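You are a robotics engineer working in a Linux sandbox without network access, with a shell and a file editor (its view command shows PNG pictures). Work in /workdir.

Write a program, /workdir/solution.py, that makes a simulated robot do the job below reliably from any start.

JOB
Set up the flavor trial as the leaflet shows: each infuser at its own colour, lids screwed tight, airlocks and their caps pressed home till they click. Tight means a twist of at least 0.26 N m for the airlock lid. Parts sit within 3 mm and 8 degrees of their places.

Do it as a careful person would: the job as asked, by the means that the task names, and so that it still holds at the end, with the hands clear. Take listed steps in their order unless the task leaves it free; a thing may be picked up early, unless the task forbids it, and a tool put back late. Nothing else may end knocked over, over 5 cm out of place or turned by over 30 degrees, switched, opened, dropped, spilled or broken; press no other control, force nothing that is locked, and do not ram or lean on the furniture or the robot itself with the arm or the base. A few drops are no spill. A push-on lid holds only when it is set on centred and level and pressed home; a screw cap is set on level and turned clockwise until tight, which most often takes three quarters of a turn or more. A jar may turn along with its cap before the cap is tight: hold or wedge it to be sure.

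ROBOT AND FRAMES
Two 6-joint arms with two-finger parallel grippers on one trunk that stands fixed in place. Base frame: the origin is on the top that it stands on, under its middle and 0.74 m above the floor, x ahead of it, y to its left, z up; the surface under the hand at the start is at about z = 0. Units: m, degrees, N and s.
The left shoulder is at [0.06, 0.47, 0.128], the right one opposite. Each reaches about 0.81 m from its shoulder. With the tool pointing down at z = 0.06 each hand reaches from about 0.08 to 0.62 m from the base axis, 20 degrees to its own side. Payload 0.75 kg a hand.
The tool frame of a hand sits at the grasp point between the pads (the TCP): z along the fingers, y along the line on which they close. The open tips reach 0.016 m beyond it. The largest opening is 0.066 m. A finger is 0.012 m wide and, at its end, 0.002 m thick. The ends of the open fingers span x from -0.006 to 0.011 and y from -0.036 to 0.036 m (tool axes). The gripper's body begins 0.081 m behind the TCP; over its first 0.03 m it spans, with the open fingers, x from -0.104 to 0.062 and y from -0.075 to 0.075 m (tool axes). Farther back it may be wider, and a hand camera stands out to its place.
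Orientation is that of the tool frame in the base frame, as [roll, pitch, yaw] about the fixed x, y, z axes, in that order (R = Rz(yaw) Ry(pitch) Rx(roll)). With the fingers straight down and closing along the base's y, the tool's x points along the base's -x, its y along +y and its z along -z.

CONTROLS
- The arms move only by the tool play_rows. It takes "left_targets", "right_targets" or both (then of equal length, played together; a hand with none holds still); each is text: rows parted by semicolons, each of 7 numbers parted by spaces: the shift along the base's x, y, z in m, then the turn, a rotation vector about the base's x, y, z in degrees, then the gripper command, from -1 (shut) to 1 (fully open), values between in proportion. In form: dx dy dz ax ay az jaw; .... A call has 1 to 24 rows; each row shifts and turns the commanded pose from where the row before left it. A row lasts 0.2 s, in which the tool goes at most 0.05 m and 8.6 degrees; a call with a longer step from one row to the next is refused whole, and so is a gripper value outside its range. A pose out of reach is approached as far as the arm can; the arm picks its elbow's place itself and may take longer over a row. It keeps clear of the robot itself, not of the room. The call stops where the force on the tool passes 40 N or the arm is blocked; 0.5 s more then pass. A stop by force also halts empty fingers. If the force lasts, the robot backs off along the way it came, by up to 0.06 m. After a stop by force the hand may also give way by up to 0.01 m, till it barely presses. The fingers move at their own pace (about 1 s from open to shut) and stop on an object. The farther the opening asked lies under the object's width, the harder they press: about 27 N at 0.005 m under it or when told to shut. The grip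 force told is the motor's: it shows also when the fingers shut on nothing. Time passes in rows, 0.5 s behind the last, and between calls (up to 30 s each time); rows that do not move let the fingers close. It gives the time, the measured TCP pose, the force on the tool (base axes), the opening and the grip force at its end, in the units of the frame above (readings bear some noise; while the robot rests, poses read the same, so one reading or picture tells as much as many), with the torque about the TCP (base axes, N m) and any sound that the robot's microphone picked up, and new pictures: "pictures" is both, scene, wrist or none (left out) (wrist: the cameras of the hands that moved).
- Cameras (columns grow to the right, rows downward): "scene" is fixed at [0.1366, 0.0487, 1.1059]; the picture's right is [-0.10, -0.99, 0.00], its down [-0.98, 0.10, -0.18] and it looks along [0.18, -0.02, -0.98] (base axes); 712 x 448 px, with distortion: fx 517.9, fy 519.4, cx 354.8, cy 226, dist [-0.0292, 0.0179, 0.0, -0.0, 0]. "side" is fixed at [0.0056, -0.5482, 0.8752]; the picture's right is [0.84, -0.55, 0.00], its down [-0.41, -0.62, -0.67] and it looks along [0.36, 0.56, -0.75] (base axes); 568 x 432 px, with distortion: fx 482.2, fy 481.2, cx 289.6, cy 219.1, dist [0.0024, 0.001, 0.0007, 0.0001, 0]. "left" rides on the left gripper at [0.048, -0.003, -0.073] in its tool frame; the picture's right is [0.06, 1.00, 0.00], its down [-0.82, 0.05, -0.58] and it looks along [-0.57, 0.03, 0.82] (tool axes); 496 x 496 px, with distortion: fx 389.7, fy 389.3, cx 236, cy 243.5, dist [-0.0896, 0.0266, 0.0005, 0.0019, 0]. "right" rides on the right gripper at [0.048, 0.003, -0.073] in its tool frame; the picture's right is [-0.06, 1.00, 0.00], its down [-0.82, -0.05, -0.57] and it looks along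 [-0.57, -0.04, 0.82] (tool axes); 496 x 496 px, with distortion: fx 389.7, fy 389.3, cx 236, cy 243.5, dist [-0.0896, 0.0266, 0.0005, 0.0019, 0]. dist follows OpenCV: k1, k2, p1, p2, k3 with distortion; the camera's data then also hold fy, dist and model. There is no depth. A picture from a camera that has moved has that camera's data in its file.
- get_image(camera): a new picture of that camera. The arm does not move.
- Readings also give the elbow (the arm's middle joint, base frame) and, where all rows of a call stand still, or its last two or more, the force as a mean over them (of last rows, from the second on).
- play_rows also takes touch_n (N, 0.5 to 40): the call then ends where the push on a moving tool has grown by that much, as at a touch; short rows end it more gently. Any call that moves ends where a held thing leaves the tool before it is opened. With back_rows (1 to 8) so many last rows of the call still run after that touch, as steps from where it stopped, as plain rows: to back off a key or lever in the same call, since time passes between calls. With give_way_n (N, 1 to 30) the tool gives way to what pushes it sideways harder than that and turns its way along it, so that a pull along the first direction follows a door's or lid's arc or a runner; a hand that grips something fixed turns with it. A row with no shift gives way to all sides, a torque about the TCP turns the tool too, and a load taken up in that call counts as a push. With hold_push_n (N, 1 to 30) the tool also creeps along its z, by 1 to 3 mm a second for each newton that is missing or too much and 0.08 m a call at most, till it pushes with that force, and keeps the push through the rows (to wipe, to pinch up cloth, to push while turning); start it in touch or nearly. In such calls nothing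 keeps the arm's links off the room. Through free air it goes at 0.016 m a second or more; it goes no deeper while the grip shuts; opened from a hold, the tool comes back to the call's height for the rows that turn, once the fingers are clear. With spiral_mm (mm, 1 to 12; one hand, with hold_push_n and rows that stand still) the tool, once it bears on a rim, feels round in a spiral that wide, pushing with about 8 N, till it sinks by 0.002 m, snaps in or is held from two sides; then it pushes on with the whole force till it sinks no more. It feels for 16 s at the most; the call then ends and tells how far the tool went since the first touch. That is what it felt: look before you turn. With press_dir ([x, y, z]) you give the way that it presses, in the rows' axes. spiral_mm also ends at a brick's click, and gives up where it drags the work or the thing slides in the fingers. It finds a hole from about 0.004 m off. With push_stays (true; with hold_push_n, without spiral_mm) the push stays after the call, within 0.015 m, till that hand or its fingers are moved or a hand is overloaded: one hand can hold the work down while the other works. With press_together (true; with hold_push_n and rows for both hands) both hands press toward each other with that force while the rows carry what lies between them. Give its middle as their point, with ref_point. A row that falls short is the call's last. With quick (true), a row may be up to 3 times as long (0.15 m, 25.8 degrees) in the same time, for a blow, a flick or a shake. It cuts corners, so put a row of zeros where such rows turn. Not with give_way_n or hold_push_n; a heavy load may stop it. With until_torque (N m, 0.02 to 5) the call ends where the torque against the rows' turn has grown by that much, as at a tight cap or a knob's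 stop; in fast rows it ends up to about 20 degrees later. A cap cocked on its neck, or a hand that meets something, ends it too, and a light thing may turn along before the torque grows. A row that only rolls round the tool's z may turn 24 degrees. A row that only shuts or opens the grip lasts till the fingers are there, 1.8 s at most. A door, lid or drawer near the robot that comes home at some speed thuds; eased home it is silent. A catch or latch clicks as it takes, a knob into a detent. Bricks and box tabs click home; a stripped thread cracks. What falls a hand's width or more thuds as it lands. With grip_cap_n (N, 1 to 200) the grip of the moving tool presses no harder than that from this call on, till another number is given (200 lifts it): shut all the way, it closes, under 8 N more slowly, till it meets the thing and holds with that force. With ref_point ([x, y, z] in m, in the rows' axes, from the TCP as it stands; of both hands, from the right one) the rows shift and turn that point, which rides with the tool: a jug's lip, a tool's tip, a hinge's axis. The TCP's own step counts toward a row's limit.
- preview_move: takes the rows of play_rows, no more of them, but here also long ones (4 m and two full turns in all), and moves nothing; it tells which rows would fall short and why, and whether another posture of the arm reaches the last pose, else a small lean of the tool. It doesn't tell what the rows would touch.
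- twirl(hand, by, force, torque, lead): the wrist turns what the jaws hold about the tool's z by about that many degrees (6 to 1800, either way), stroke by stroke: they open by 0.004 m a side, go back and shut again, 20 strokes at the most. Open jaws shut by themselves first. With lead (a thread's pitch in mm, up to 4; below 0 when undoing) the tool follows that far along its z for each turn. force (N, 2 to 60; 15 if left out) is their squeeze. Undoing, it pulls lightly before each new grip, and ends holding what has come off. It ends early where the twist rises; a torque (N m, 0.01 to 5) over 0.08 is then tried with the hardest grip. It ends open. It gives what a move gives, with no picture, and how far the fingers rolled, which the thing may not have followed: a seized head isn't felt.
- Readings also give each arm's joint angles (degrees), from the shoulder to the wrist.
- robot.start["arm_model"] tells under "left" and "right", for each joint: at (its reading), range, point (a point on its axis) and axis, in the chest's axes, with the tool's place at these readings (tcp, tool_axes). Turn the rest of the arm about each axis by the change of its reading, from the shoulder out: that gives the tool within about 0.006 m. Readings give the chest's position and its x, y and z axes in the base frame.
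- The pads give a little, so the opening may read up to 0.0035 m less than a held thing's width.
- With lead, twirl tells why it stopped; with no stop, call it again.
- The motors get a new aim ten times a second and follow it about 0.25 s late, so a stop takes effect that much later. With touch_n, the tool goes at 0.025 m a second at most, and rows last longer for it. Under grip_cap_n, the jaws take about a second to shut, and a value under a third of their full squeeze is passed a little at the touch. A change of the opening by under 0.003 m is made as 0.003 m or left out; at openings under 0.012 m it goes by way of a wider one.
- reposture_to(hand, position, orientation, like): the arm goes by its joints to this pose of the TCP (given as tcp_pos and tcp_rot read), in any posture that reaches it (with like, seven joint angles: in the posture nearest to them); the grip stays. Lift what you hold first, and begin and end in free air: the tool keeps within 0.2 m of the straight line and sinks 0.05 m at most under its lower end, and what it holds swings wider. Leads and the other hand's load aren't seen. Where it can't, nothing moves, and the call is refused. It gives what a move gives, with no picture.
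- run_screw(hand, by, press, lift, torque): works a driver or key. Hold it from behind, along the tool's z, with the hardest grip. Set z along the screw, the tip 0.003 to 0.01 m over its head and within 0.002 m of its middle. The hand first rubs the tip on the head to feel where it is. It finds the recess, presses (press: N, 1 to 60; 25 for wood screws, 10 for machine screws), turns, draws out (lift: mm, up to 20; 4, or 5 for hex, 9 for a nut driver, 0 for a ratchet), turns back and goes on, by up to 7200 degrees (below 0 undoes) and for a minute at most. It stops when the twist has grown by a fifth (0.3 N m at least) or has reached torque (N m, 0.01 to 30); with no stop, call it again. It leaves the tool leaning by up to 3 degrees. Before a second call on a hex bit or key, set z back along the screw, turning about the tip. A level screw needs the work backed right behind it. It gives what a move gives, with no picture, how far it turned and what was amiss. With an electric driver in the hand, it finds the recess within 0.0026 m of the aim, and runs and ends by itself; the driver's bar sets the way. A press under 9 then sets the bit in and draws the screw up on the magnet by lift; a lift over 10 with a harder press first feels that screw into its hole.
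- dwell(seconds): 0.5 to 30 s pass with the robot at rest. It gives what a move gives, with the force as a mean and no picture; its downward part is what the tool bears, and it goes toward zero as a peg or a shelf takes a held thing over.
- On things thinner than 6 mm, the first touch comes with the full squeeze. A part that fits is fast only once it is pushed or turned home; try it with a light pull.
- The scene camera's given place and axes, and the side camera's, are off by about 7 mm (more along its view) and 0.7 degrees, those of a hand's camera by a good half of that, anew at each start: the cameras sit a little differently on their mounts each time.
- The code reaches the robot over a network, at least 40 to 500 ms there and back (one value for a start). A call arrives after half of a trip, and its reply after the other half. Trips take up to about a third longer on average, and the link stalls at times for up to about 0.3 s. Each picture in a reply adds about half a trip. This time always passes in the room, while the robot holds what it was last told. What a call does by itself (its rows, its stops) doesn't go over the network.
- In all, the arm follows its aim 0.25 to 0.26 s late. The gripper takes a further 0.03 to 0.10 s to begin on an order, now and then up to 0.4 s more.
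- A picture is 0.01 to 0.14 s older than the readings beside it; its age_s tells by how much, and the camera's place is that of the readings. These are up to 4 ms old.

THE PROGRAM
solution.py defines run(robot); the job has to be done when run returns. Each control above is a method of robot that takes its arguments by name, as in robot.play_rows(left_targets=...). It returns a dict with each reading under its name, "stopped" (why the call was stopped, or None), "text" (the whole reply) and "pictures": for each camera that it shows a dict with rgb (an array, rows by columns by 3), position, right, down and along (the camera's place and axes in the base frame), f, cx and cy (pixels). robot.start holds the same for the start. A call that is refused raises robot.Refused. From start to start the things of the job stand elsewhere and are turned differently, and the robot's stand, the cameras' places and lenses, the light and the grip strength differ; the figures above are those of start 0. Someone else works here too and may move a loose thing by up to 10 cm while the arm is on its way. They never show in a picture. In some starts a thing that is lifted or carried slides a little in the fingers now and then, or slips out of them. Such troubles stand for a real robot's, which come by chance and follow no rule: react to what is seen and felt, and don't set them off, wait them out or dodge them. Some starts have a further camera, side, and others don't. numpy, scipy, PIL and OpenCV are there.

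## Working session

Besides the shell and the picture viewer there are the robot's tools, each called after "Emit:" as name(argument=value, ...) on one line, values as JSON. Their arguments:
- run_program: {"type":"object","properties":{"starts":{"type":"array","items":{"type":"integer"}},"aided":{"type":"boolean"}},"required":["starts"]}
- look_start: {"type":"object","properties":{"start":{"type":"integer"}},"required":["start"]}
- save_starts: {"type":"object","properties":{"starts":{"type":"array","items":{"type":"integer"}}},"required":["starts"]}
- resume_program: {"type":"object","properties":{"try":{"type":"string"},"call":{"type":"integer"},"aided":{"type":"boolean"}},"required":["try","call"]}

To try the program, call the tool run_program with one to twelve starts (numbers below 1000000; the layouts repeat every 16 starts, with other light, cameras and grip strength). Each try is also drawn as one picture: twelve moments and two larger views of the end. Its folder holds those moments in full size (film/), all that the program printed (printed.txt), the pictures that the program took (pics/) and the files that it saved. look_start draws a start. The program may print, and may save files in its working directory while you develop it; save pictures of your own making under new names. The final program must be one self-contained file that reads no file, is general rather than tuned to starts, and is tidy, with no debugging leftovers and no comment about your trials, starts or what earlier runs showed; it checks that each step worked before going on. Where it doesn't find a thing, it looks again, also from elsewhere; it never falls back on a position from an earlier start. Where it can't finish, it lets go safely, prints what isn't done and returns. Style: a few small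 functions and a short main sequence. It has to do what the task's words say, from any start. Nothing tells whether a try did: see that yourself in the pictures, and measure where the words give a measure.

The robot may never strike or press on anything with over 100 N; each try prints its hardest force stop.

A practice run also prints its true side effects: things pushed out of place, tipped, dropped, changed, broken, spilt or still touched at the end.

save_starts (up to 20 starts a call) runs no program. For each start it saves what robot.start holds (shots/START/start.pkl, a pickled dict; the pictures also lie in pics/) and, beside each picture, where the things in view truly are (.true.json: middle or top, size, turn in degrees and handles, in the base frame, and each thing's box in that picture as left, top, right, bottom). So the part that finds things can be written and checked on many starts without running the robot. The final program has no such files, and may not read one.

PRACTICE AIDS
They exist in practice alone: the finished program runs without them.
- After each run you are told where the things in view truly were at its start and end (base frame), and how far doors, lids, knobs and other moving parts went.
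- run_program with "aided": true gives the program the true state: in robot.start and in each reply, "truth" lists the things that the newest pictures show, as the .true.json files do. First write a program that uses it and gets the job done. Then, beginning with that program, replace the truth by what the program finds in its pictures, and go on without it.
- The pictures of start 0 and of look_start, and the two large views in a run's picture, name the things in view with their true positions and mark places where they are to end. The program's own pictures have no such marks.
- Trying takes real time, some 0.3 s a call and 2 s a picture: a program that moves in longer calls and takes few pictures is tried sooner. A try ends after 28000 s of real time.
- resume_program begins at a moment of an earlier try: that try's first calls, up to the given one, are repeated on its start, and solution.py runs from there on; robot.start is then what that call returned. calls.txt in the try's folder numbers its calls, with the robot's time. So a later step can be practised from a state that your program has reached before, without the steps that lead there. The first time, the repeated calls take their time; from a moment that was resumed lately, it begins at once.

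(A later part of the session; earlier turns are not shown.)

View /workdir/v/a.png

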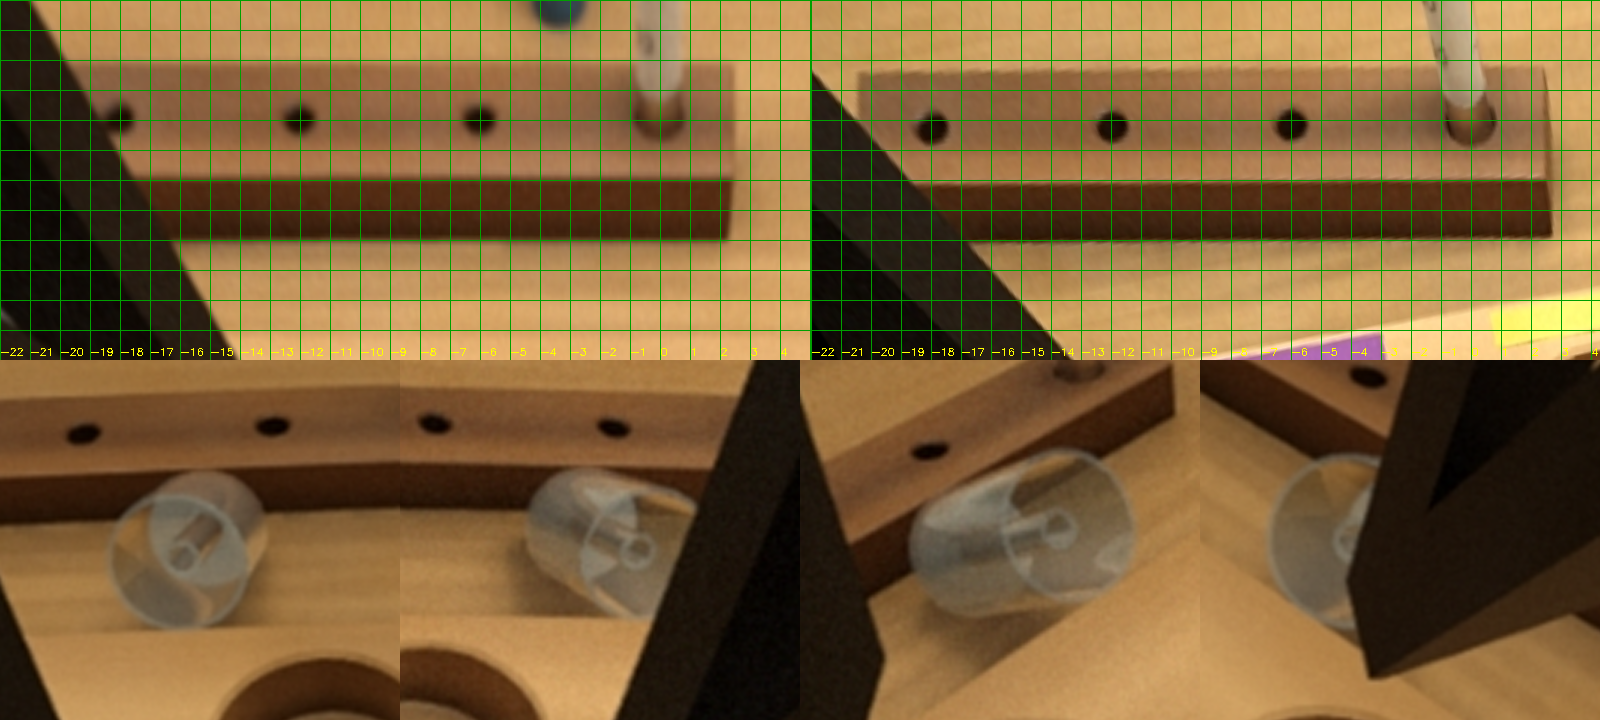

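```bash
cd /workdir; ls . src dev; wc -l src/*; cat src/00_head.py src/10_arm.py
```

```text
.:
__pycache__
build.sh
dev
jc.py
mont.py
old
pics
pm.py
runs
shots
solution.py
src
start0
v

dev:
base0.py
cam0.py
data.py
e1.py
e10.py
e11.py
e12.py
e13.py
e14.py
e15.py
e2.py
e3.py
e4.py
e5.py
e6.py
e7.py
e8.py
e9.py
fit0.py
kin.py
logs.py
offsets.pkl
plot.py
rec.py
state.pkl
t1.py
t10.py
t2.py
t3.py
t4.py
t5.py
t6.py
t7.py
t8.py
t9.py
x.py

src:
00_head.py
10_arm.py
20_sight.py
30_survey.py
35_calib.py
   67 src/00_head.py
  109 src/10_arm.py
  156 src/20_sight.py
   84 src/30_survey.py
   39 src/35_calib.py
  455 total
"""Sets up the flavor trial in the leaflet's order: jars, infusers, lids, airlock bodies, bells, caps, thermometer.

Poses are 4 x 4 matrices, lengths metres, angles radians. A part's own frame has its origin in the middle of its foot
and z up its axis.
"""
from dataclasses import dataclass

import cv2
import numpy as np
from numpy.linalg import inv
from scipy.optimize import least_squares
from scipy.spatial.transform import Rotation

MM, DEG = 0.001, np.pi / 180
UP = np.array([0.0, 0.0, 1.0])


# ---------------------------------------------------------------- geometry

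def norm(v):
    return np.linalg.norm(v, axis=-1)


def unit(v):
    return v / np.maximum(norm(v), 1e-12)[..., None]


def shift(x=0.0, y=0.0, z=0.0):
    return np.array([[1, 0, 0, x], [0, 1, 0, y], [0, 0, 1, z], [0, 0, 0, 1.0]])


def pitch(a):
    c, s = np.cos(a), np.sin(a)
    return np.array([[c, 0, s, 0], [0, 1, 0, 0], [-s, 0, c, 0], [0, 0, 0, 1]])


def spin(a):
    c, s = np.cos(a), np.sin(a)
    return np.array([[c, -s, 0, 0], [s, c, 0, 0], [0, 0, 1, 0], [0, 0, 0, 1]])


def motion(twist, pivot=np.zeros(3)):
    """The pose (or poses) that a shift and a rotation vector about the pivot lead to."""
    pose = np.zeros(twist.shape[:-1] + (4, 4))
    pose[..., :3, :3] = turn = Rotation.from_rotvec(twist[..., 3:]).as_matrix()
    pose[..., :3, 3] = twist[..., :3] + pivot - turn @ pivot
    pose[..., 3, 3] = 1
    return pose


def twist_of(pose):
    return np.r_[pose[:3, 3], Rotation.from_matrix(pose[:3, :3]).as_rotvec()]


def apply(pose, points):
    return np.asarray(points) @ pose[..., :3, :3].swapaxes(-1, -2) + (pose[..., None, :3, 3] if pose.ndim > 2 else pose[:3, 3])


def bearing(v):
    return np.arctan2(v[..., 1], v[..., 0])


def spread(*values):
    """Six uncertainties given in mm and degrees."""
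    return np.array(values) * np.repeat([MM, DEG], 3)


# ---------------------------------------------------------------- arms

ELBOW, FOREARM, HAND = np.array([0.0595, 0.0, 0.3]), 0.3, 0.2
LOWEST, HIGHEST = DEG * np.array([[-172, -100, 5, -172, -102, -172], [172, 68, 170, 172, 122, 172]])
FRICTION_BAND = DEG * np.array([0.3, 0.55, 0.5, 0.14, 0.1, 0.2])
WIDEST = 0.066


def leaning(heading, tilt=0.0):
    """The tool pointing down, leant by tilt toward the heading, which is also the way that its camera looks."""
    return spin(heading) @ pitch(np.pi - tilt)


class Arm:
    """One arm. Its joint readings are off by constant angles (offset), and so is the seat of its camera (mount)."""

    def __init__(self, robot, name):
        self.robot, self.name = robot, name
        self.sign = -1 if name == "left" else 1
        self.shoulder = np.add(robot.start["arm_model"][name]["point"][1], robot.start["chest position"])
        self.offset, self.slack, self.opening, self.heard = np.zeros(6), np.zeros(6), WIDEST, ""
        self.read(robot.start)
        self.aim = self.q
        self.mount = inv(self.pose) @ View(robot.start["pictures"][name]).pose

    def links(self, q):
        """The poses of elbow and tool."""
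        s = self.sign
        elbow = shift(*self.shoulder) @ spin(s * q[0]) @ pitch(q[1]) @ shift(*ELBOW) @ pitch(q[2])
        return elbow, elbow @ shift(z=FOREARM) @ spin(s * q[3]) @ pitch(q[4]) @ spin(s * q[5]) @ shift(z=HAND)

    def forward(self, q):
        return self.links(q)[1]

    def span(self, pose):
        return norm(pose[:3, 3] - HAND * pose[:3, 2] - self.shoulder)

    def inverse(self, pose):
        s, upper, kink = self.sign, norm(ELBOW), np.arctan2(ELBOW[0], ELBOW[2])
        wrist, span = pose[:3, 3] - HAND * pose[:3, 2] - self.shoulder, np.clip(self.span(pose), 0.05, 0.6057)
        lift = np.arctan2(norm(wrist[:2]), wrist[2]) - kink - np.arccos((upper**2 + span**2 - FOREARM**2) / (2 * upper * span))
        bend = np.pi + kink - np.arccos((upper**2 + FOREARM**2 - span**2) / (2 * upper * FOREARM))
        m = (spin(bearing(wrist)) @ pitch(lift + bend)).T @ pose
        return np.array([s * bearing(wrist), lift, bend, s * bearing(m[:, 2]), np.arccos(np.clip(m[2, 2], -1, 1)),
                         s * np.arctan2(m[2, 1], -m[2, 0])])

    def read(self, reply):
        self.reply = reply
        turn = Rotation.from_euler("xyz", reply[self.name + "_tcp_rot"], degrees=True).as_rotvec()
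        self.q = self.inverse(motion(np.r_[reply[self.name + "_tcp_pos"], turn])) + self.offset
        self.pose = self.forward(self.q)
        self.width = reply[self.name + "_grip_width"]

    def play(self, path):
        """Leads the joints through the path, allowing for their friction. Gives the reason if the robot stopped short."""
        q, rows = self.aim, []
        pose = self.forward(q + self.slack - self.offset)
        for goal in path:
            self.slack += (np.sign(goal - q) * FRICTION_BAND - self.slack) * np.minimum(abs(goal - q) / (0.3 * DEG), 1)
            q, before, pose = goal, pose, self.forward(goal + self.slack - self.offset)
            step = np.r_[(pose - before)[:3, 3], twist_of(pose @ inv(before))[3:] / DEG]
            n = int(max(norm(step[:3]) / 0.049, norm(step[3:]) / 8.5)) + 1
            rows += [" ".join(f"{v:.5f}" for v in [*step / n, 2 * self.opening / WIDEST - 1])] * n
        self.heard = ""
        for k in range(0, len(rows), 24):
            self.read(self.robot.play_rows(**{self.name + "_targets": ";".join(rows[k:k + 24])}))
            self.heard += " ".join(line for line in self.reply["text"].splitlines() if line.startswith("heard"))
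            if self.reply["stopped"]:
                break
        self.aim = self.q if self.reply["stopped"] else q
        return self.reply["stopped"]

    def line(self, pose, step=0.03, start=None):
        """The joint path that takes the tool straight to a pose."""
        start = self.forward(self.aim) if start is None else start
        way = twist_of(inv(start) @ pose)
        n = int(max(norm(way[:3]) / step, norm(way[3:]) / 0.12)) + 1
        return [self.inverse(start @ motion(way * k / n)) for k in range(1, n + 1)]

    def swing(self, q, start=None):
        """The joint path that turns all joints evenly."""
        start = self.aim if start is None else start
        n = int((abs(q - start) / [0.07, 0.07, 0.07, 0.12, 0.12, 0.13]).max()) + 1
        return [start + (q - start) * k / n for k in range(1, n + 1)]

    def settle(self, pose, within=0.7 * MM, tries=4):
        """Corrects what the soft joints leave, coming in from the side from which the tool will go on down."""
        goal = self.inverse(pose)
        back = goal - np.where(self.inverse(shift(z=-0.015) @ pose) - goal < -1e-3, -1, 1) * 0.35 * DEG
        for k in range(tries):
            self.aim = self.q if k < 2 else (self.q + goal) / 2
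            self.play([back, back, (back + goal) / 2, goal])
            if norm((self.pose - pose)[:3, 3] * [1, 1, 0.4]) < within:
                break

    def grip(self, opening):
        self.opening = min(opening, WIDEST)
        self.play([self.aim])

    def view(self, picture=None):
        """A picture of the hand's camera, with the fingers marked as hiding what lies behind them."""
        picture = picture or self.robot.get_image(camera=self.name)["pictures"][self.name]
        view, y = View(picture, self.pose @ self.mount), self.width / 2
        for side in (1, -1):
            view.hide([(-0.003, side * y, 0.015), (0.009, side * y, 0.015), (-0.014, side * y, -0.05),
                       (0.022, side * (y + 0.014), -0.04), (0.0, side * (y + 0.06), -0.04)], self.pose)
        return view
```

```bash
cd /workdir; cat src/20_sight.py src/30_survey.py src/35_calib.py
```

```text
# ---------------------------------------------------------------- shapes and their edges

def ring(radius, z, x=0.0, y=0.0):
    a = np.linspace(0, 2 * np.pi, int(16 + 1000 * radius), endpoint=False)
    c, s = np.cos(a), np.sin(a)
    return np.c_[x + radius * c, y + radius * s, z + 0 * a, -s, c, 0 * a]


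def stroke(a, b, step=0.004):
    a, b = np.array(a), np.array(b)
    n = int(norm(b - a) / step) + 1
    return np.c_[a + (b - a) * (np.arange(n)[:, None] + 0.5) / n, np.tile(unit(b - a), (n, 1))]


def rectangle(x0, x1, y0, y1, z, step=0.006):
    corners = [(x0, y0, z), (x1, y0, z), (x1, y1, z), (x0, y1, z)]
    return np.vstack([stroke(corners[k - 1], corners[k], step) for k in range(4)])


def turned_edges(walls, rings, eye, glass=False):
    """Points and directions of the edges that a stack of cylinders (radius, from, to) shows to an eye."""
    edges = [ring(*r) for r in rings]
    for radius, z0, z1 in walls:
        graze = np.arccos(min(radius / norm(eye[:2]), 1))
        for a in bearing(eye) + np.array([-graze, graze]) if graze else ():
            x, y = radius * np.cos(a), radius * np.sin(a)
            edges.append(stroke((x, y, z0), (x, y, z1)))
    edges = np.vstack(edges)
    rays = edges[:, None, :3] + unit(eye - edges[:, None, :3]) * np.geomspace(0.001, 0.08, 16)[:, None]
    hidden = np.zeros(len(edges), bool)
    for radius, z0, z1 in () if glass else walls:
        hidden |= ((norm(rays[..., :2]) < radius - 0.0003) & (rays[..., 2] > z0) & (rays[..., 2] < z1)).any(1)
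    return edges[~hidden]


HOLDER_SIZE, RACK_SIZE = np.array([0.330, 0.084, 0.034]), np.array([0.225, 0.040, 0.022])
POCKETS = [(-0.1184 + 0.0953 * k, 0.0042) for k in range(3)]
WELL = (0.1393, 0.0042)


def holder_edges(eye=None):
    (x, y), z = HOLDER_SIZE[:2] / 2, HOLDER_SIZE[2]
    edges = [rectangle(-x, x, -y, y, z, 0.01), ring(0.0073, z - 0.0016, *WELL)]
    for u, v in POCKETS:
        edges += [ring(0.027, z - 0.0016, u, v), rectangle(u - 0.0301, u + 0.0301, -0.0416, -0.0278, z)]
    return np.vstack(edges)


def finger_edges(eye=None):
    """The outline that the open fingers show to the hand's camera, in the tool frame."""
    corners = np.array([[-0.0109, 0.033, -0.0355], [-0.0023, 0.033, 0.0145], [0.008, 0.033, 0.0145], [0.0144, 0.0389, -0.0105]])
    return np.vstack([stroke(a * side, b * side, 0.0015) for side in ([1, 1, 1], [1, -1, 1]) for a, b in zip(corners, corners[1:])])


# ---------------------------------------------------------------- pictures

class View:
    """A picture together with the pose of its camera."""

    def __init__(self, picture, pose=None):
        self.rgb, self.picture = picture["rgb"], picture
        axes = Rotation.from_matrix(np.array([picture[k] for k in ("right", "down", "along")]).T).as_rotvec()
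        self.pose = motion(np.r_[picture["position"], axes]) if pose is None else pose
        self.open = np.pad(np.ones(np.subtract(self.rgb.shape[:2], 8), np.uint8), 4)
        self.tone = cv2.GaussianBlur(np.log(self.rgb.astype(np.float32) + 40), (0, 0), 1.0)
        gx, gy = (cv2.Sobel(self.tone, -1, k, 1 - k) / 8 for k in (1, 0))
        xx, xy, yy = (gx * gx).sum(2), (gx * gy).sum(2), (gy * gy).sum(2)
        self.faint = max(2.5 * np.sqrt(np.median(xx + yy)), 0.01)
        level = self.faint**2 + 0.5 * (xx + yy + cv2.dilate(xx + yy, np.ones((3, 3))))
        self.grain, self.blurred = np.dstack([(xx - yy) / level, 2 * xy / level]).astype(np.float32), {}

    def project(self, points, pose=np.eye(4)):
        p, (k1, k2, p1, p2, k3) = self.picture, self.picture["dist"]
        c = apply((inv(self.pose) @ pose).astype(np.float32), np.asarray(points, np.float32))
        x, y = (c[..., k] / np.maximum(c[..., 2], 1e-3) for k in (0, 1))
        r = np.minimum(x * x + y * y, 1.5)
        gain = 1 + r * (k1 + r * (k2 + r * k3))
        return np.stack([p["f"] * (x * gain + 2 * p1 * x * y + p2 * (r + 2 * x * x)) + p["cx"],
                         p["fy"] * (y * gain + 2 * p2 * x * y + p1 * (r + 2 * y * y)) + p["cy"]], -1)

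    def hide(self, points, pose, margin=9):
        hull = cv2.convexHull(self.project(points, pose).clip(-3000, 3000).astype(np.int32))
        cv2.fillConvexPoly(self.open, hull, 0)
        cv2.polylines(self.open, [hull], True, 0, margin)

    def lay(self, edges, pose):
        """Where edges fall in the picture, their normals there, and which of them are in open sight."""
        uv = self.project(edges[:, :3], pose)
        along = unit(self.project(edges[:, :3] + MM * edges[:, 3:], pose) - uv)
        return uv, along[:, ::-1] * [1, -1], sample(self.open, uv[None])[0] > 0

    def nearest_edge(self, uv, normal, reach):
        """How far along each normal the next edge in the picture lies, and how clear it is (0 to 1)."""
        steps = np.arange(-reach - 1, reach + 1.1, 0.5)
        profile = sample(self.tone, uv[:, None] + normal[:, None] * steps[:, None])
        slope, steps = norm(profile[:, 2:] - profile[:, :-2]), steps[2:-2]
        before, here, after = slope[:, :-2], slope[:, 1:-1], slope[:, 2:]
        clear = here**2 / (here**2 + self.faint**2) * (here >= np.maximum(before, after))
        at = np.arange(len(uv)), (clear * np.exp(-(steps / reach)**2)).argmax(1)
        fine = 0.25 * (after - before)[at] / np.maximum((2 * here - before - after)[at], 1e-6)
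        return steps[at[1]] + fine.clip(-0.5, 0.5), clear[at]

    def agreement(self, uv, normal, blur):
        """How well the picture's edges run along those at uv."""
        if blur not in self.blurred:
            self.blurred[blur] = cv2.GaussianBlur(self.grain, (0, 0), blur) * np.float32(max(1, blur / 1.2))
        double = np.c_[normal[:, 0]**2 - normal[:, 1]**2, 2 * normal[:, 0] * normal[:, 1]].astype(np.float32)
        return np.einsum("knc,nc->kn", sample(self.blurred[blur], uv), double) * sample(self.open, uv)


def sample(image, uv):
    return cv2.remap(image, uv.astype(np.float32), None, cv2.INTER_LINEAR)


@dataclass
class Fit:
    pose: np.ndarray
    match: float
    seen: float
    information: np.ndarray
    pivot: np.ndarray


def fit(view, edges_for, pose, sigma, pivot=np.zeros(3), draws=4000):
    """Moves a shape, within about sigma of its pose, till its edges lie on those of the picture."""
    def placed(x):
        return pose @ motion(x * sigma, pivot)

    def laid(x):
        edges = edges_for((inv(placed(x)) @ view.pose)[:3, 3])
        return edges[:, :3], *view.lay(edges, placed(x))

    rng, x = np.random.default_rng(0), np.zeros(6)
    points, uv, normal, seen = laid(x)
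    pixels = np.median(norm(view.project(points, placed(np.eye(6))) - uv), 1) + 1e-6
    cloud = np.vstack([x, rng.uniform(-2.5, 2.5, (draws, 6))])
    for blur in np.geomspace(np.clip(np.sort(pixels)[-2] / 8, 1.5, 5), 1.0, 5) if draws else ():
        score = view.agreement(view.project(points, placed(cloud)), normal, blur).mean(1) - 0.004 * (cloud**2).sum(1)
        best = cloud[np.argsort(-score)[:30]]
        cloud = np.vstack([best, np.repeat(best, 30, 0) + rng.normal(size=(900, 6)) * np.minimum(blur / pixels, 0.6)])
        x = best[0]
        points, uv, normal, seen = laid(x)
    for reach in (5, 4, 3, 2, 2):
        off, clear = view.nearest_edge(uv, normal, reach)
        slopes = ((view.project(points, placed(x + 0.05 * np.eye(6))) - uv) * normal).sum(2).T / 0.05
        step = np.zeros(6)
        for _ in range(4):
            weight = 0.5 * seen * clear / (1 + (3 * (off - slopes @ step) / reach)**2)
            information = slopes.T @ (slopes * weight[:, None])
            step = np.linalg.solve(information + np.eye(6), slopes.T @ (weight * off) - x)
        x = x + step
        points, uv, normal, seen = laid(x)
    match = view.agreement(uv[None], normal, 0.6).sum() / max(seen.sum(), 12)
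    return Fit(placed(x), match, seen.mean(), information / np.outer(sigma, sigma), shift(*-pivot))


# ---------------------------------------------------------------- finding things on the table

CELL = 0.002
TABLE = np.stack(np.meshgrid(np.arange(-0.04, 0.72, CELL), np.arange(-0.56, 0.56, CELL), [0.0], indexing="ij"), -1)[:, :, 0]
HUES = {"red": (0.24, -0.19, -0.02), "purple": (0.05, -0.6, -0.2), "yellow": (0, 0.35, -0.04), "green": (-0.5, 0.12, -0.15),
        "blue": (-0.35, -0.35, 0), "white": (-0.17, -0.24, 0.05), "brown": (0, -0.1, -0.1)}


def colour_of(rgb):
    """Red over green, green over blue and brightness, as logarithms: differences of these ignore exposure and cast."""
    r, g, b = np.moveaxis(np.log(np.float32(rgb) + 8), -1, 0)
    return np.stack([r - g, g - b, 0.35 * (r + g + b) / 3], -1)


def likeness(tint, hue):
    """How much (0 to 1) a difference from the colour of the table is that of the named hue."""
    hue = np.array(HUES[hue])
    return ((unit(tint) @ unit(hue) - 0.75) / 0.15).clip(0, 1) * ((norm(tint) / norm(hue) - 0.3) / 0.25).clip(0, 1)


def from_above(view, z):
    """The picture laid flat on the level z: its difference from the bare table, and where it shows that level."""
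    uv = view.project(TABLE, shift(z=z))
    colour, seen = colour_of(sample(view.rgb, uv)), sample(view.open, uv) > 0
    middle = seen & (norm(TABLE - [0.3, 0, 0]) < 0.4)
    wood = np.median(colour[middle], 0) if middle.any() else 0
    for tolerance in (0.14, 0.07, 0.05):
        bare = np.float32(seen & (norm((colour - wood) * [1, 1, 0.6]) < tolerance))[..., None] + np.float32(1e-4) * np.ones(3, np.float32)
        wood = cv2.blur(bare * np.where(bare > 0.5, colour, wood), (61, 61)) / cv2.blur(bare, (61, 61))
    return (colour - wood) * seen[..., None], seen


def clutter_in(tint):
    """Where things larger than any part stand: the leaflet, the robot's own feet, other people's gear."""
    foreign = cv2.morphologyEx(np.uint8(norm(tint) > 0.14), cv2.MORPH_CLOSE, np.ones((3, 3)))
    cv2.drawContours(foreign, cv2.findContours(foreign, cv2.RETR_EXTERNAL, cv2.CHAIN_APPROX_SIMPLE)[0], -1, 1, -1)
    return cv2.morphologyEx(foreign, cv2.MORPH_OPEN, np.ones((33, 33)))


def signs_of(look, tint):
    if look == "dark line":
        return (cv2.morphologyEx(tint[..., 2], cv2.MORPH_BLACKHAT, np.ones((5, 5))) / 0.1 - 0.3).clip(0, 1)
    if look == "edge":
        return (norm(cv2.morphologyEx(tint, cv2.MORPH_GRADIENT, np.ones((2, 2)))) / 0.06 - 0.4).clip(0, 1)
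    return likeness(tint, look)


def best_matches(signs, against, inside, turns, count, apart):
    """The best places for a flat shape, filled with signs and free of them round about: (score, pose) pairs."""
    n = int(0.2 / CELL)
    grid = CELL * np.stack(np.meshgrid(np.arange(-n, n + 1), np.arange(-n, n + 1), [0], indexing="ij"), -1)[:, :, 0]
    cut = n - int(norm(grid[inside(grid[..., 0], grid[..., 1])]).max() / CELL) - 5
    scores = []
    for a in turns:
        x, y, _ = np.moveaxis(apply(spin(-a), grid[cut:-cut, cut:-cut]), -1, 0)
        shape = inside(x, y).astype(np.float32)
        rim = cv2.dilate(shape, np.ones((9, 9))) - cv2.dilate(shape, np.ones((3, 3)))
        scores.append(cv2.filter2D(np.float32(signs), -1, shape / shape.sum(), borderType=cv2.BORDER_CONSTANT)
                      - cv2.filter2D(np.float32(against), -1, rim / rim.sum()))
    score, which, found = np.max(scores, 0), np.argmax(scores, 0), []
    for _ in range(count):
        at = np.unravel_index(score.argmax(), score.shape)
        found.append((score[at], shift(*TABLE[at]) @ spin(turns[which[at]])))
        score[norm(TABLE - TABLE[at]) < apart] = -1
    return found


def band(inner, outer):
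    return lambda x, y: (np.hypot(x, y) >= inner) & (np.hypot(x, y) < outer)


def lying_body(x, y):
    return (abs(x) < 0.039) & (abs(y) < np.where(x > -0.016, 0.018, 0.005))


def rack_top(x, y):
    return (abs(x) < RACK_SIZE[0] / 2) & (abs(y) < RACK_SIZE[1] / 2)


def holder_lines(x, y):
    from scipy.spatial import cKDTree
    return cKDTree(holder_edges()[:, :2]).query(np.stack([x, y], -1))[0] < 0.0035


# ---------------------------------------------------------------- calibration

OFFSET_SPREAD, MOUNT_SPREAD = DEG * np.array([1.2, 0.7, 0.6, 3.0, 1.3, 2.2]), spread(4.5, 4.5, 4.5, 0.35, 0.35, 0.35)


@dataclass
class Sighting:
    """Where the camera of an arm was seen to be: against the holder at joint readings q, or (q None) against the fingers."""
    arm: Arm
    q: np.ndarray
    camera: np.ndarray
    weight: np.ndarray


def sighting(arm, q, view, found, doubt):
    camera = inv(found.pose) @ view.pose
    steps = np.array([twist_of(found.pivot @ camera @ motion(e) @ inv(found.pivot @ camera)) for e in 1e-5 * np.eye(6)]).T / 1e-5
    covariance = inv(steps.T @ found.information @ steps + np.eye(6)) + np.diag(doubt**2)
    return Sighting(arm, q, camera, np.linalg.cholesky(inv(covariance)).T)


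def solve_calibration(arms, mounts, holder, sightings):
    """Sets the offsets and mounts of the arms that explain the sightings best, and gives the holder's pose."""
    def unpack(x):
        for arm, mount, (offset, seat) in zip(arms, mounts, x[3:].reshape(2, 2, 6)):
            arm.offset, arm.mount = offset * OFFSET_SPREAD, mount @ motion(seat * MOUNT_SPREAD)
        return holder @ shift(0.015 * x[0], 0.015 * x[1]) @ spin(2 * DEG * x[2])

    def misfit(x):
        to_holder, rows = inv(unpack(x)), [x]
        for s in sightings:
            camera = s.arm.mount if s.q is None else to_holder @ s.arm.forward(s.q + s.arm.offset) @ s.arm.mount
            error = s.weight @ twist_of(inv(s.camera) @ camera)
            rows.append(error / (1 + error @ error / 25)**0.3)
        return np.concatenate(rows)

    return unpack(least_squares(misfit, np.zeros(27), max_nfev=20).x)
```

```bash
cd /workdir; cat dev/t1.py dev/t4.py dev/t5.py dev/rec.py dev/data.py dev/e15.py build.sh pm.py
```

```text
import sys,time; sys.path.insert(0,'/workdir/dev'); sys.path.insert(0,'/workdir')
import glob
for f in sorted(glob.glob('/workdir/src/*.py')): exec(compile(open(f).read(),f,'exec'))
from data import *
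from cam0 import Cam
from mont import mont
np.set_printoptions(suppress=True,precision=2,linewidth=200)
class R: pass
def draw(view,edges,pose,im=None,col=(0,255,255),S=1):
    if im is None: im=cv2.resize(view.rgb[...,::-1].copy(),None,fx=S,fy=S,interpolation=cv2.INTER_CUBIC)
    uv,n,seen=view.lay(edges,pose)
    for p,s in zip(uv,seen):
        if abs(p).max()<5000: cv2.circle(im,(int((p[0]+.5)*S),int((p[1]+.5)*S)),1,col if s else (128,128,128),-1)
    return im
def eye(view,pose): return (inv(pose)@view.pose)[:3,3]
def tpose(t): return shift(*t['centre'][:2],t['foot_top_z'][0])@spin(t['yaw']*DEG)
import pickle
OFF=pickle.load(open('/workdir/dev/offsets.pkl','rb'))
def true_arm(L,s,name):
    r=R(); r.start=L[0]; 
    if 'arm_model' not in L[0] or name not in L[0]['pictures']: r.start=load(f'/workdir/runs/009_start{s}')[0]
    a=Arm(r,name); x=OFF[s][name]; a.offset=x[:6]; a.mount=motion(x[6:],a.mount[:3,3])@a.mount; return a
exec(open('/workdir/dev/t1.py').read())
rng=np.random.default_rng(1); ims=[]
for s in (16,17,18,19,20,21,23,24):
    L=load(f'runs/009_start{s}'); r=R(); r.start=L[0]; arms=[Arm(r,'left'),Arm(r,'right')]; mounts=[a.mount for a in arms]
    H=tpose(L[0]['truth'][0]); H0=H@shift(*rng.normal(size=2)*.008)@spin(rng.normal()*DEG); Hc=H0; S=[]; t0=time.time()
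    for a in arms:
        ta=true_arm(L,s,a.name); log=[]
        for k,rep in enumerate([x for x in L[1:] if a.name in x['pictures']]):
            a.read(rep); ta.read(rep); pic=rep['pictures'][a.name]
            if k==0:
                v=View(pic,a.mount); f=fit(v,finger_edges,np.eye(4),MOUNT_SPREAD,a.mount[:3,3]); S.append(sighting(a,None,v,f,spread(.3,.3,.5,.2,.2,.2))); solve_calibration(arms,mounts,H0,S); a.read(rep); log.append('F%.2f'%f.match)
            v=a.view(pic)
            f=fit(v,holder_edges,Hc,spread(7,7,5,2.5,2.5,2.5) if k<2 else spread(5,5,4,1.2,1.2,1.2),(inv(Hc)@a.pose@shift(z=-.15))[:3,3])
            e=twist_of(inv(H)@(ta.pose@ta.mount)@inv(v.pose)@f.pose)
            log.append('%.2f/%.2f:%.0f,%.1f'%(f.match,f.seen,norm(e[:3])*1000,norm(e[3:])/DEG))
            if norm(e[:3])>.004 or (s==16 and k==0): ims.append(draw(v,holder_edges(),f.pose)[::-1,::-1].copy())
            if f.match>0.35: S.append(sighting(a,a.q-a.offset,v,f,spread(.7,.7,.7,.12,.12,.12))); Hc=solve_calibration(arms,mounts,H0,S)
        print(s,a.name,' '.join(log))
    print('   holder err',twist_of(inv(H)@Hc)[[0,1,5]]/[MM,MM,DEG],'t',round(time.time()-t0))
    for a in arms:
        ta=true_arm(L,s,a.name); E=[]
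        for p in [(.3,0,.1),(.3,-.2*a.sign,.03),(.1,-.2*a.sign,.03),(.5,-.4*a.sign,.03)]:
            T=shift(*p)@spin(np.pi)@pitch(np.pi); q=a.inverse(T)-a.offset; E.append((ta.forward(q+ta.offset)[:3,3]-p)*1000)
        print('    ',(a.offset-ta.offset)/DEG,(a.mount-ta.mount)[:3,3]*1000,np.array(E).round(1).tolist())
mont(ims[:12],'v/a.png',cols=4)
exec(open('/workdir/dev/t1.py').read())
D=parked(); ims=[]
K=[('holder','edge',.034,holder_lines,np.arange(0,360,4)*DEG,2,.05),('rack','brown',.02,rack_top,np.arange(0,180,5)*DEG,2,.1),
('lid','white',.015,band(.011,.028),[0],4,.04),('cap','red',.009,band(0,.021),[0],4,.035),('ginger','yellow',.042,band(.014,.025),[0],2,.04),('berry','purple',.035,band(0,.023),[0],2,.04),('mint','green',.035,band(0,.023),[0],2,.04),
('body','white',.018,lying_body,np.arange(0,360,10)*DEG,4,.032),('bell','blue',.022,band(0,.0115),[0],4,.02),('jar','dark line',.095,band(.021,.0255),[0],4,.04)]
cam=sys.argv[1]
for s in sorted(D):
    v=View(D[s]['pics'][cam]); t0=time.time(); im=np.ascontiguousarray(sample(v.rgb,v.project(TABLE,shift(z=.02)))[::-1,::-1,::-1]); line=[]
    for name,look,z,shape,turns,n,apart in K:
        tint,seen=from_above(v,z); cl=clutter_in(tint); cl=cv2.dilate(cl,np.ones((5,5)))|~seen; sg=signs_of(look,tint)*(1-cl); F=best_matches(sg,np.maximum(sg,0.5*cl),shape,turns,n,apart)
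        T=[t for t in D[s]['truth'] if name in t['name'] and (name=='holder')==('holder' in t['name'])]
        err=[min(norm(p[:2,3]-t['centre'][:2]) for _,p in F[:-1]) for t in T]
        line.append('%s %.2f|%.2f%s'%(name[:3],F[-2][0],F[-1][0],' e%.0f'%(max(err)*1000) if err else ''))
        if name=='lid': im[cl[::-1,::-1]>0]//=2
        for sc,p in F[:-1]:
            j=lambda q:(int((TABLE[-1,-1,1]-q[1])/CELL),int((TABLE[-1,-1,0]-q[0])/CELL))
            cv2.putText(im,name[:3],j(p[:3,3]),0,.4,(255,0,0),1)
            if len(turns)>1: cv2.line(im,j(p[:3,3]),j(apply(p,[-.04,0,0])),(0,0,255))
            if name=='holder': h=p
            if name=='holder': v.hide([(x*.165,y*.042,z) for x in(-1,1) for y in(-1,1) for z in(0,.034)],p,3)
            elif name=='rack': v.hide([(x*.112,y*.018,z) for x in(-1,1) for y in(-1,1) for z in(0,.02)],p,1)
            elif name=='body': v.hide([(x,y,.018) for x,y in[(.039,.018),(.039,-.018),(-.016,.018),(-.016,-.018),(-.039,0)]],p,2)
            elif name!='jar': v.hide(np.vstack([ring(.028 if name=='lid' else .011 if name=='bell' else .023,zz)[:,:3] for zz in(0,z*1.3)]),p,2)
    print(s,'  '.join(line),'t%.1f'%(time.time()-t0)); ims.append(im[20:,:])
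mont(ims,'v/a.png',cols=4,scale=.9)


import pickle as _pk
class Recorder:
    """dev only: keeps every reply"""
    def __init__(s, robot):
        s._r = robot; s.start = robot.start; s.Refused = robot.Refused; s.log = [dict(robot.start, call='start')]; s.n = 0
    def __getattr__(s, name):
        f = getattr(s._r, name)
        def g(**kw):
            o = f(**kw); s.n += 1; s.log.append(dict(o, call=name, kw=kw)); return o
        return g
    def save(s):
        _pk.dump(s.log, open('log.pkl', 'wb'))
import glob, pickle, json, re, numpy as np, sys
sys.path.insert(0,'/workdir/dev')
from logs import load
def parked():
    out={}
    for d in sorted(glob.glob('/workdir/runs/009_start*')+glob.glob('/workdir/runs/025_start*')):
        L=load(d); s=int(re.search(r'start(\d+)',d).group(1))
        pics={}; truth=None
        for r in L[1:]:
            for k in ('scene','side'):
                if k in r['pictures'] and k not in pics: pics[k]=r['pictures'][k]; truth=truth or r.get('truth')
        out[s]=dict(pics=pics,truth=truth,log=L)
    return out
import pickle
def run(robot):
    robot = Recorder(robot); off=pickle.load(open('/workdir/dev/offsets.pkl','rb'))[16]
    L,R = Arm(robot,'left'), Arm(robot,'right')
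    for a in (L,R):
        a.offset=off[a.name][:6]; a.read(robot.start); a.aim=a.q
        a.play(a.line(shift(z=0.27-a.pose[2,3])@a.pose))
    R.play(R.swing(R.inverse(shift(.25,-.17,.2)@leaning(90*DEG,50*DEG))))
    for h in (0,-90):
        P=shift(.25,.03,.19)@leaning(h*DEG); L.play(L.swing(L.inverse(P))); L.settle(P); print((L.pose-P)[:3,3]); R.view()
        if h==0: L.grip(0); R.view(); L.grip(.066)
    robot.save()
#!/bin/bash
# usage: build.sh [dev files...]  -> solution.py
cd /workdir; cat src/*.py "$@" > solution.py; python3 -m py_compile solution.py && wc -l solution.py
import sys,glob,cv2
from mont import mont
# pm.py run [pattern] [cols] [scale] : montage of the program's pictures (hand cams turned upright)
run=sys.argv[1];pat=sys.argv[2] if len(sys.argv)>2 else '*'
fs=[f for p in pat.split(',') for f in sorted(glob.glob(f'runs/{run}*/pics/{p}.png'))]
fs=[f for f in fs if '/000_' not in f or pat!='*']
ims=[cv2.imread(f) for f in fs];ims=[i[::-1,::-1].copy() if f.endswith(('left.png','right.png')) else i for i,f in zip(ims,fs)]
mont(ims,'v/a.png',cols=int(sys.argv[3]) if len(sys.argv)>3 else 3,scale=float(sys.argv[4]) if len(sys.argv)>4 else 1,labels=[f.split('/')[-1][:-4] for f in fs]);print(len(fs))
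```

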